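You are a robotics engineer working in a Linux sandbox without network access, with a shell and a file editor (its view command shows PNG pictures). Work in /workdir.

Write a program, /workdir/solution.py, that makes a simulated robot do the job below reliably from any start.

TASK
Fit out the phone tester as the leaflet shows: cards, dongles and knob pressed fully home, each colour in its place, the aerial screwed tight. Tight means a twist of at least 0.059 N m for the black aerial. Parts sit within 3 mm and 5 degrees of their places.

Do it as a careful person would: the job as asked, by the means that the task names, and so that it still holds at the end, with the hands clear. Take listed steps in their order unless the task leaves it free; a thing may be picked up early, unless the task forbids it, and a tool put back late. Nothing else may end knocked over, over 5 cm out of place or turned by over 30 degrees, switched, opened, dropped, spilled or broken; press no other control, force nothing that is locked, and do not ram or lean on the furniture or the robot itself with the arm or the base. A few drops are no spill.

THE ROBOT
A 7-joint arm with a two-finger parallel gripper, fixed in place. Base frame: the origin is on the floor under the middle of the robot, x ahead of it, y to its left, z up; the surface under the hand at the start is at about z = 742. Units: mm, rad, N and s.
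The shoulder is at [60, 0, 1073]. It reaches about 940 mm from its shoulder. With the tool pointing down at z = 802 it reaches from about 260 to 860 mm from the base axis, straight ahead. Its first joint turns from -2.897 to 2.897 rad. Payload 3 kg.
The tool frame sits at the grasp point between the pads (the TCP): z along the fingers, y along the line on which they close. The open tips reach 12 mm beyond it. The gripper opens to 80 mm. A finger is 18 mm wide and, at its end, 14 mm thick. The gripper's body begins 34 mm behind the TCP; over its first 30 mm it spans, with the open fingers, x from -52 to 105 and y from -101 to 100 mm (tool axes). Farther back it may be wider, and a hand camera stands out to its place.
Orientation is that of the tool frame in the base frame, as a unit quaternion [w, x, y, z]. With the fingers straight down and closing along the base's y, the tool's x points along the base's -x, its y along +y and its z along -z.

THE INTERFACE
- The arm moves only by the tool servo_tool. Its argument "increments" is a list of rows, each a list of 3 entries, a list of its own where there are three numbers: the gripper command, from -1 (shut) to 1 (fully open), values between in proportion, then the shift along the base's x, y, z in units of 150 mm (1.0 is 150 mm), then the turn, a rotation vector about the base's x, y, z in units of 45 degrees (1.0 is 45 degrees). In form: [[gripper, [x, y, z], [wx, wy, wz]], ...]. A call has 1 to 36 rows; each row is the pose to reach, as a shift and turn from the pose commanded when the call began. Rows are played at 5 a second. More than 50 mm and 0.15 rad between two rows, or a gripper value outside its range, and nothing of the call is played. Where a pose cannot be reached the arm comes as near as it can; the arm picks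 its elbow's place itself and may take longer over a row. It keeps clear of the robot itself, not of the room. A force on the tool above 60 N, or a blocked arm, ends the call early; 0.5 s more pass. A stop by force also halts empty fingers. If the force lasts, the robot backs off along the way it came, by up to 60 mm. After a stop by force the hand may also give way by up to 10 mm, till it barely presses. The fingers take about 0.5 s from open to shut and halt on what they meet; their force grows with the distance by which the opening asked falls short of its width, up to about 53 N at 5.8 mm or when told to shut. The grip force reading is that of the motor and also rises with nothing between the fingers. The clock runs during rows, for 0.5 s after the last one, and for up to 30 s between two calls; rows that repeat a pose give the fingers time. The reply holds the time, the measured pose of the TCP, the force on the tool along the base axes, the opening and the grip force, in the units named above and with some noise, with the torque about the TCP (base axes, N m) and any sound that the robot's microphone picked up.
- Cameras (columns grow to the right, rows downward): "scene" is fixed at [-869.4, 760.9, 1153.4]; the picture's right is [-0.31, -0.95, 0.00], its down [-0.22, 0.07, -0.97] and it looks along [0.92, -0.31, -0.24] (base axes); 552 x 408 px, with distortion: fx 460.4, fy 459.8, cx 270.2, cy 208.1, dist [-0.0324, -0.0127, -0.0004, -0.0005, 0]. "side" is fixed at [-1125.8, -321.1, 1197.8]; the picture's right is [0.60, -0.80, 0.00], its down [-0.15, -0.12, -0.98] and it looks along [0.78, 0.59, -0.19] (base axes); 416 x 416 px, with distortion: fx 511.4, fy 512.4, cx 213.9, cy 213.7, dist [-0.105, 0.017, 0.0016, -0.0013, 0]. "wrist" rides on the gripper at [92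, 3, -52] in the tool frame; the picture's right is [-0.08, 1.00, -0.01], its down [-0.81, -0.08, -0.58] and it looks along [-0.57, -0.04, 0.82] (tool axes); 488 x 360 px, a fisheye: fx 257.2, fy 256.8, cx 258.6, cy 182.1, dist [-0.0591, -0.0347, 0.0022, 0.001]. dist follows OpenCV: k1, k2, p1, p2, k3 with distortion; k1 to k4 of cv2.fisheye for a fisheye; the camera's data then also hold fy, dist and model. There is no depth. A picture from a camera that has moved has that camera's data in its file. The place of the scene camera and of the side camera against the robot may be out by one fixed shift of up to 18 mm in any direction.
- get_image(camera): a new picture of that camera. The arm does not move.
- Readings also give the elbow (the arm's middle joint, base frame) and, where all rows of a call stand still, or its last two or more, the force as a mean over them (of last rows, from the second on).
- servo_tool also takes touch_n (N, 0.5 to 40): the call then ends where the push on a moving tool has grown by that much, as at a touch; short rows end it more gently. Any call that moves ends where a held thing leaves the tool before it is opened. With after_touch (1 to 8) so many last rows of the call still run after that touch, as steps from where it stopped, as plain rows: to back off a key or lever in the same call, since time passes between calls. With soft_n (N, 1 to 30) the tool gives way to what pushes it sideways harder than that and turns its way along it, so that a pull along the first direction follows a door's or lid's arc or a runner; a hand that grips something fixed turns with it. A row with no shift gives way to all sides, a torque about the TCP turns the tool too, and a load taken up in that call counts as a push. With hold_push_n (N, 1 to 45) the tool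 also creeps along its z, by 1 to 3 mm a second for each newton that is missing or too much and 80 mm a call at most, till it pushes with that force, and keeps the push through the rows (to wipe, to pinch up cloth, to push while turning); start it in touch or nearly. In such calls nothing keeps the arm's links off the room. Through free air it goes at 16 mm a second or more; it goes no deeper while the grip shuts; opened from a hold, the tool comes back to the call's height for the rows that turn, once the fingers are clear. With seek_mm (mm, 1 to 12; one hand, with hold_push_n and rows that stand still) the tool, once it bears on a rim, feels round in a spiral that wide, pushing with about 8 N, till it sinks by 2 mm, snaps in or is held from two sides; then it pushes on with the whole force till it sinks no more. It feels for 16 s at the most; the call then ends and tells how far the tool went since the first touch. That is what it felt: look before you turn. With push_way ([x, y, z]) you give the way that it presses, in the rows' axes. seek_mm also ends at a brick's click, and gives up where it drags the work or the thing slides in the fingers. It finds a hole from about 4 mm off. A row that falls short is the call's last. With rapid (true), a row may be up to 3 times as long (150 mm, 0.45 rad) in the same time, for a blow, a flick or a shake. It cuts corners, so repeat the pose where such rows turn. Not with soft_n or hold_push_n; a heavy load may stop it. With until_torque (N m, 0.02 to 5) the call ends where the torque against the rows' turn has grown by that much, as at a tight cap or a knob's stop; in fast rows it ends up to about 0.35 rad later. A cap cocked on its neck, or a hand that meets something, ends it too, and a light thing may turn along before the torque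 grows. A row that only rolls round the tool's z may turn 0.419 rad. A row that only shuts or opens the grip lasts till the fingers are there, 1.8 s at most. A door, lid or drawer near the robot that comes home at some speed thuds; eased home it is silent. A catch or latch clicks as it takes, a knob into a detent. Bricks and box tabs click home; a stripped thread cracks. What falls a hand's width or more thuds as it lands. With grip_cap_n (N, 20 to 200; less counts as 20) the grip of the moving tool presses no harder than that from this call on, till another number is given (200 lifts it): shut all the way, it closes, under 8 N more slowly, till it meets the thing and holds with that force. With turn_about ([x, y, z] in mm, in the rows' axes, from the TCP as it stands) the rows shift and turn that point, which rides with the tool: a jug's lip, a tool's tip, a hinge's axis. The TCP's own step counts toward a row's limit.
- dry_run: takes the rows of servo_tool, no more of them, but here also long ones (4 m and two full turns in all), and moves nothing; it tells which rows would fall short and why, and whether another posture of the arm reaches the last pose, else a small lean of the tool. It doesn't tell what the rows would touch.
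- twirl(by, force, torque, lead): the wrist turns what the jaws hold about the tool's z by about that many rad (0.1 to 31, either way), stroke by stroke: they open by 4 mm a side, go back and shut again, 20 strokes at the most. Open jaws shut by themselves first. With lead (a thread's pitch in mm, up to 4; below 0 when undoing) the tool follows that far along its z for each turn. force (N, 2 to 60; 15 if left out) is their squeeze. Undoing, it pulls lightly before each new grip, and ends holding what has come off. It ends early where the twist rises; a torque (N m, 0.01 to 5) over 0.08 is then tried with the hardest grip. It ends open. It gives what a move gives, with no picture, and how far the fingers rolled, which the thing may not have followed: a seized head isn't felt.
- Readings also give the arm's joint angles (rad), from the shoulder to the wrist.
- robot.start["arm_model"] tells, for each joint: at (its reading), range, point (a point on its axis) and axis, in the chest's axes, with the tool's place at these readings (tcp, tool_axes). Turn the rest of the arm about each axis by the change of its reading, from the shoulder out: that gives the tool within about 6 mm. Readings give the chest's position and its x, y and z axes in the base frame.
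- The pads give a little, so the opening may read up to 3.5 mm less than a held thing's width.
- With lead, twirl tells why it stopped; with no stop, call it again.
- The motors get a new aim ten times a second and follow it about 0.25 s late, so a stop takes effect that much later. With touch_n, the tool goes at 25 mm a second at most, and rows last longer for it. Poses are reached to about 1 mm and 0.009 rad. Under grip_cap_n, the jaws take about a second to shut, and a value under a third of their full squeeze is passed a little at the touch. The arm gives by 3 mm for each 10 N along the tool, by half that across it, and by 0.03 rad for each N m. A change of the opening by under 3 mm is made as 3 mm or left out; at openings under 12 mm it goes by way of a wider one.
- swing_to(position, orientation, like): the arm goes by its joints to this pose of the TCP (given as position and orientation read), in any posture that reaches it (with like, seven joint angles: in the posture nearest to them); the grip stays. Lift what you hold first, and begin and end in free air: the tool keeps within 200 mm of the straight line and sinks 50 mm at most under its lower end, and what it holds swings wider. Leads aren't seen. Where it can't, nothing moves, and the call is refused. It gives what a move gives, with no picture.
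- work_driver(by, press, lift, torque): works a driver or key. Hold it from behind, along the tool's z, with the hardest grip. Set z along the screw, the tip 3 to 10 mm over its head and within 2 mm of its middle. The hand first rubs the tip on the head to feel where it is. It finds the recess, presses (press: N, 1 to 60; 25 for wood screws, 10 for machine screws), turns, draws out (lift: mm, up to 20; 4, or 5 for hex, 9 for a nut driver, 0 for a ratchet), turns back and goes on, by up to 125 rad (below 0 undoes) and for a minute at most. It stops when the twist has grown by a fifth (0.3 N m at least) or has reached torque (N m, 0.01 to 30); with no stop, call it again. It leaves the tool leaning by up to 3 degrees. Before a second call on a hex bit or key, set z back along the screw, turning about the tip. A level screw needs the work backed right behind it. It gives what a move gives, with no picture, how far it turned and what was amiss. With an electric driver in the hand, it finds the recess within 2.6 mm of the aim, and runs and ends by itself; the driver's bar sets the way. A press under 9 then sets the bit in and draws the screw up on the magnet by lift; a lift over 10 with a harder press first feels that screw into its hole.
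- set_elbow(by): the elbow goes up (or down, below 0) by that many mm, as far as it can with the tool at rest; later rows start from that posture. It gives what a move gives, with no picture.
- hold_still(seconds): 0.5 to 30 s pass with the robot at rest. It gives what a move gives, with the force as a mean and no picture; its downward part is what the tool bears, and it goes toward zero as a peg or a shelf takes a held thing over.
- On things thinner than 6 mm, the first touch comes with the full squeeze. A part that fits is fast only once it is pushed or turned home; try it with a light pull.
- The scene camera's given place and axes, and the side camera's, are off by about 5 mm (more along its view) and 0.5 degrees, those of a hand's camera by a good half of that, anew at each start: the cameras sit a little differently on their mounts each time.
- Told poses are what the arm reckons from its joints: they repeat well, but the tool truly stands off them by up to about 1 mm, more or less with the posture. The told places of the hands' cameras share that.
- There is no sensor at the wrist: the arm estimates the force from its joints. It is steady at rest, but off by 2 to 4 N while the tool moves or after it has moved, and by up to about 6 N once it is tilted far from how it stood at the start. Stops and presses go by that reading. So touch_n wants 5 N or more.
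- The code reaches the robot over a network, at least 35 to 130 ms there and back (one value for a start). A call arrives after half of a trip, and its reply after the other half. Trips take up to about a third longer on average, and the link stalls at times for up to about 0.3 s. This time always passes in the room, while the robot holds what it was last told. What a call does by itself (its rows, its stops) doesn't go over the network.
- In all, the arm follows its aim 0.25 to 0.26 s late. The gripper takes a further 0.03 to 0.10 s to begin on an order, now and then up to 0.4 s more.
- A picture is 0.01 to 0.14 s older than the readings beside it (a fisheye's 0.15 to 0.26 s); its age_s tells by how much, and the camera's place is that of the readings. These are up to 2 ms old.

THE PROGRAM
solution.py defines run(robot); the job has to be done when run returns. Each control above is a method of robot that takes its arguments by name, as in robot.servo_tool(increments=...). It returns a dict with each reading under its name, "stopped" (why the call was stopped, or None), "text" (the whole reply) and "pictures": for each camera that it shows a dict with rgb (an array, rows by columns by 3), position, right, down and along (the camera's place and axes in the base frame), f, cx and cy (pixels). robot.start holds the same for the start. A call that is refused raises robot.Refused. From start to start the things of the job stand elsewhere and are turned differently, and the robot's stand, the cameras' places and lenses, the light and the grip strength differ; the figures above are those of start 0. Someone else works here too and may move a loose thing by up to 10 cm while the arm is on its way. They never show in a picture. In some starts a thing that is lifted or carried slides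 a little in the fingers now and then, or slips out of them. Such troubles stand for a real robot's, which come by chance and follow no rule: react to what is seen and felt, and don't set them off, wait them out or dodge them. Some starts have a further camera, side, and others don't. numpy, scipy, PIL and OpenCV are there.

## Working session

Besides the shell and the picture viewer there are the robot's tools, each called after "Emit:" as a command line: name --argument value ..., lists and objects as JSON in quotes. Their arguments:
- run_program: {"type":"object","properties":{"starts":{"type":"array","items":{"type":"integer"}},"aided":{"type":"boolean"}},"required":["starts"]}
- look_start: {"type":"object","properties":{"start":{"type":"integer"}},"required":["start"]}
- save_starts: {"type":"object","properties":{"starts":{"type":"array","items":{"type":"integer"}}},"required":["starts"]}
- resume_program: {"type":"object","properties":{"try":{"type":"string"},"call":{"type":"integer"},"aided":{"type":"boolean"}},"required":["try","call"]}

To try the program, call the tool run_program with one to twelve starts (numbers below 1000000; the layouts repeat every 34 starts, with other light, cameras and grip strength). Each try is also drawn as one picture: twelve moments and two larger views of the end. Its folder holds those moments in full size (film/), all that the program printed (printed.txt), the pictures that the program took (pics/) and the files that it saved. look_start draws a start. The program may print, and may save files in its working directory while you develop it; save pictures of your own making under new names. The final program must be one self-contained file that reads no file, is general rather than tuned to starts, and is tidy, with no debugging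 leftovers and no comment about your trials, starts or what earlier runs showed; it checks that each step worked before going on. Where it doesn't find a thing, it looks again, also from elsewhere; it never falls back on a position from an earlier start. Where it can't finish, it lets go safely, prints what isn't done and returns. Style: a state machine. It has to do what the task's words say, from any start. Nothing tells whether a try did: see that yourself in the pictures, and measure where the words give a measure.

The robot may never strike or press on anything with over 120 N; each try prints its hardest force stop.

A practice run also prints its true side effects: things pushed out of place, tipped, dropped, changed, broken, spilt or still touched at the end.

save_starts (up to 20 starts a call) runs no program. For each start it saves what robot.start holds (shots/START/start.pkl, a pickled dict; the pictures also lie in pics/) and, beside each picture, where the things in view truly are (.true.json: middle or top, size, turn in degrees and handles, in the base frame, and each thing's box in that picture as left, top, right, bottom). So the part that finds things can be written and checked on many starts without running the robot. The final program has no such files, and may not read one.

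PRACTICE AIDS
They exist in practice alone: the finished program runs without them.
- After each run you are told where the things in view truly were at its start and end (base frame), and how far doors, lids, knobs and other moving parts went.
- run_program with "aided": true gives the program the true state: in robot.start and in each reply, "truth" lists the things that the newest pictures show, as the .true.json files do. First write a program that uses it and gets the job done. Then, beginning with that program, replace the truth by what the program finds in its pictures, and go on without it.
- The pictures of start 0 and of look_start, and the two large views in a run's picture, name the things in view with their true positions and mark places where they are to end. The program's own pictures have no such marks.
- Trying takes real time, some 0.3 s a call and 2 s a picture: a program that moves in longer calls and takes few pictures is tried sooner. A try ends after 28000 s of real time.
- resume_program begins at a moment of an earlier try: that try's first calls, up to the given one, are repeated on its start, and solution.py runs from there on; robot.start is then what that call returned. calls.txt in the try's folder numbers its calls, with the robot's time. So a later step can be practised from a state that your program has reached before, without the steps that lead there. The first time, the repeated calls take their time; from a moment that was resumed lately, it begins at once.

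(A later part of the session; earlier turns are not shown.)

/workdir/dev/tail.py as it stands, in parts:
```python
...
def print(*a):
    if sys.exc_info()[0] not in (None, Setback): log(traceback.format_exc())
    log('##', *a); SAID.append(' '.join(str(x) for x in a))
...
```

View /workdir/v/audit_both.png

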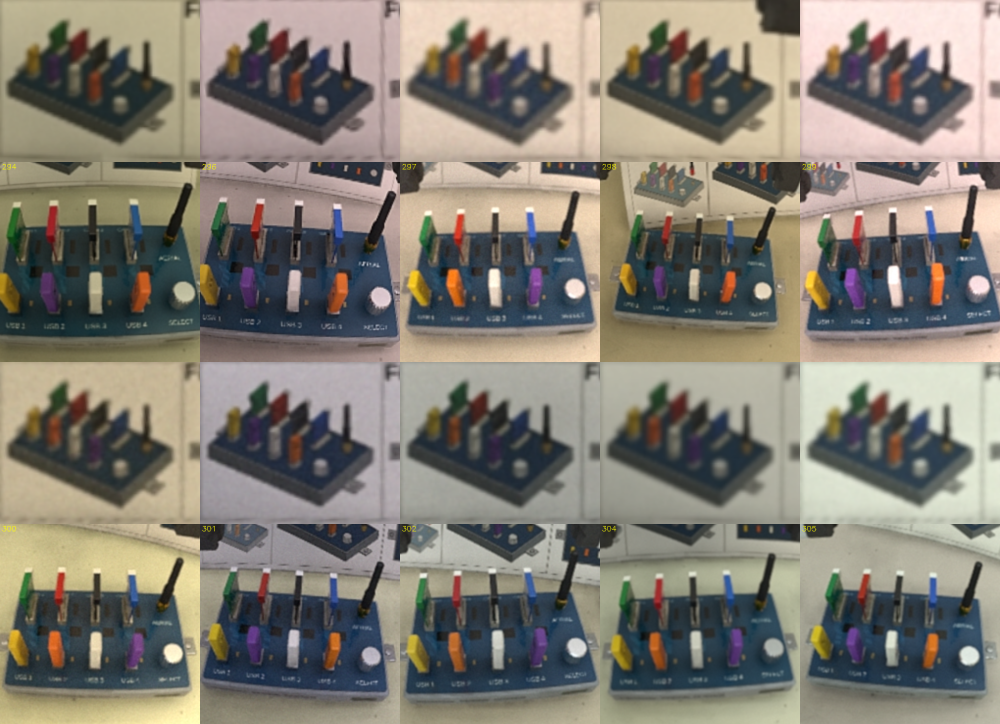

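```bash
cd /workdir && cmp solution.py runs/054_start272/solution.py && cmp solution.py runs/056_start305/solution.py && echo same; grep -n -i -E "open\(|pickle|imread|imwrite|np\.load|np\.save|truth|debug|todo|trial|start [0-9]|run [0-9]|print\(" solution.py; echo ---; python3 - <<'E'
import ast,re
s=open('solution.py').read(); t=ast.parse(s)
names=[]
for n in ast.walk(t):
    if isinstance(n,(ast.FunctionDef,ast.ClassDef)): names.append(n.name)
    if isinstance(n,(ast.Import,ast.ImportFrom)): names+=[a.asname or a.name for a in n.names]
for n in t.body:
    if isinstance(n,ast.Assign): names+=[x.id for g in n.targets for x in ast.walk(g) if isinstance(x,ast.Name)]
print('used once only:',[n for n in set(names) if len(re.findall(r'\b'+n+r'\b',s))<2])
E
grep -n "#" solution.py | grep -v -- "-----" | cut -c1-130 | sed 's/^\([0-9]*\):.*#/\1 #/'; wc -l solution.py
```

```text
same
1626:    def way_into_the_open(self):
1757:                print(f"{state.name} {self.part.name if self.part else 'bench'}: {setback}")
1766:        print(f"Not done: {', '.join(left)}." if left else "The tester is fitted out.")
1971:                plan = space.way_aside() if part.pose.tilt <= STANDING else space.way_into_the_open()
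1976:            plan = self.setbacks[self.part] and self.space(self.part).way_into_the_open()
---
used once only: ['carry', 'screw', 'lay', 'find', 'pick', 'inventory', 'insert', 'recover', 'withdraw', 'choose']
32 # Geometry
168 # in a view whose channels are sorted
297 # The things of the job at their nominal size. Each frame has its origin under the thing's middle.
302 # The tester: x runs along its rows of sockets, y from the dongles' row to the cards' row.
314 # The racks: y runs along the row of seats.
319 # The leaflet: x runs along its foot; its drawings are given on the leaning sheet.
327 # Colours as they look beside paper of this brightness.
341 # of the solids; None is the part's own colour
342 # as it stands
343 # height of the grasp point over the foot of a part that stands,
344 # and of one that has fallen over
345 # between the jaws, when they close along y and along x
346 # in so many equal turns it fits its place
347 # height of its foot over the bench where it waits,
348 # where it first meets its place on the tester,
349 # and where it is fully home
350 # so near to a place, it no longer stands on the rim
351 # how far beyond the TCP the grasp point lies
444 # The hand, in the tool's frame, and the forearm, along whose x the wrist lies.
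466 # Pictures, and the fitting of outlines to them
623 # points of the outline,
624 # and the share of them that lie on edges of the pictures
742 # Finding the things
875 # The part may cover much of a face, so only colours that most strips of it have count.
1034 # its colour tells little, so its edges have to lead
1107 # The arm
1116 # The robot's own mast, and joint angles that lead from behind it, over the shoulder, to the front.
1132 # of the last joint from the middle of its range, but for the tool's lean
1133 # from the arm's limits: positive with a margin, -1 at them
1322 # a stop eases the push by itself
1343 # Choosing grasps, places and routes that keep clear of everything
1350 # round parts roll from under a finger
1356 # of a part that sits there
1357 # in so many equal turns it may sit there
1358 # by so much it sinks in
1375 # where it was last known to be
1377 # its poses in the tool at failed picks and at strokes
1378 # (its pose, the stroke) for those that it has had
1425 # the part within the tool's frame
1428 # by so much the fingertips reach under the grasp point
1545 # nothing else may come between the jaws as they shut
1705 # The job
1709 # in the tester's frame
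1710 # for each part
1711 # an empty socket has edges too
1713 # Aim in the tester's frame, turn from straight ahead, pitch and distance of the survey's views.
1745 # where the part is bound for, and its pose there
1746 # as it was taken, and as it was last seen
1749 # the step in which parts were moved since the last check
1756 # a refusal or a failed fit is a setback too
1768 # Means that the states share
1874 # The states
2176 solution.py
```

```bash
cd /workdir && for d in runs/05[456]_start*; do cmp -s solution.py $d/solution.py || echo "differs: $d"; done; ls -d runs/05[456]_start* | wc -l; grep -v "fitted out" runs/05[456]_start*/printed.txt; grep -l "fitted out" runs/05[456]_start*/printed.txt | wc -l
```

```text
34
runs/054_start273/printed.txt:INSERT knob: it did not go in
runs/054_start274/printed.txt:CARRY orange dongle: it slipped out of the fingers
runs/054_start278/printed.txt:CARRY knob: it slipped out of the fingers
runs/055_start284/printed.txt:PICK knob: the hand met something
runs/055_start286/printed.txt:PICK purple dongle: it slipped out of the fingers
runs/055_start286/printed.txt:CARRY white dongle: it slipped out of the fingers
runs/055_start286/printed.txt:PICK white dongle: the jaws did not close on it
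runs/056_start296/printed.txt:CARRY purple dongle: it slipped out of the fingers
runs/056_start304/printed.txt:PICK knob: it is not where it was
34
```

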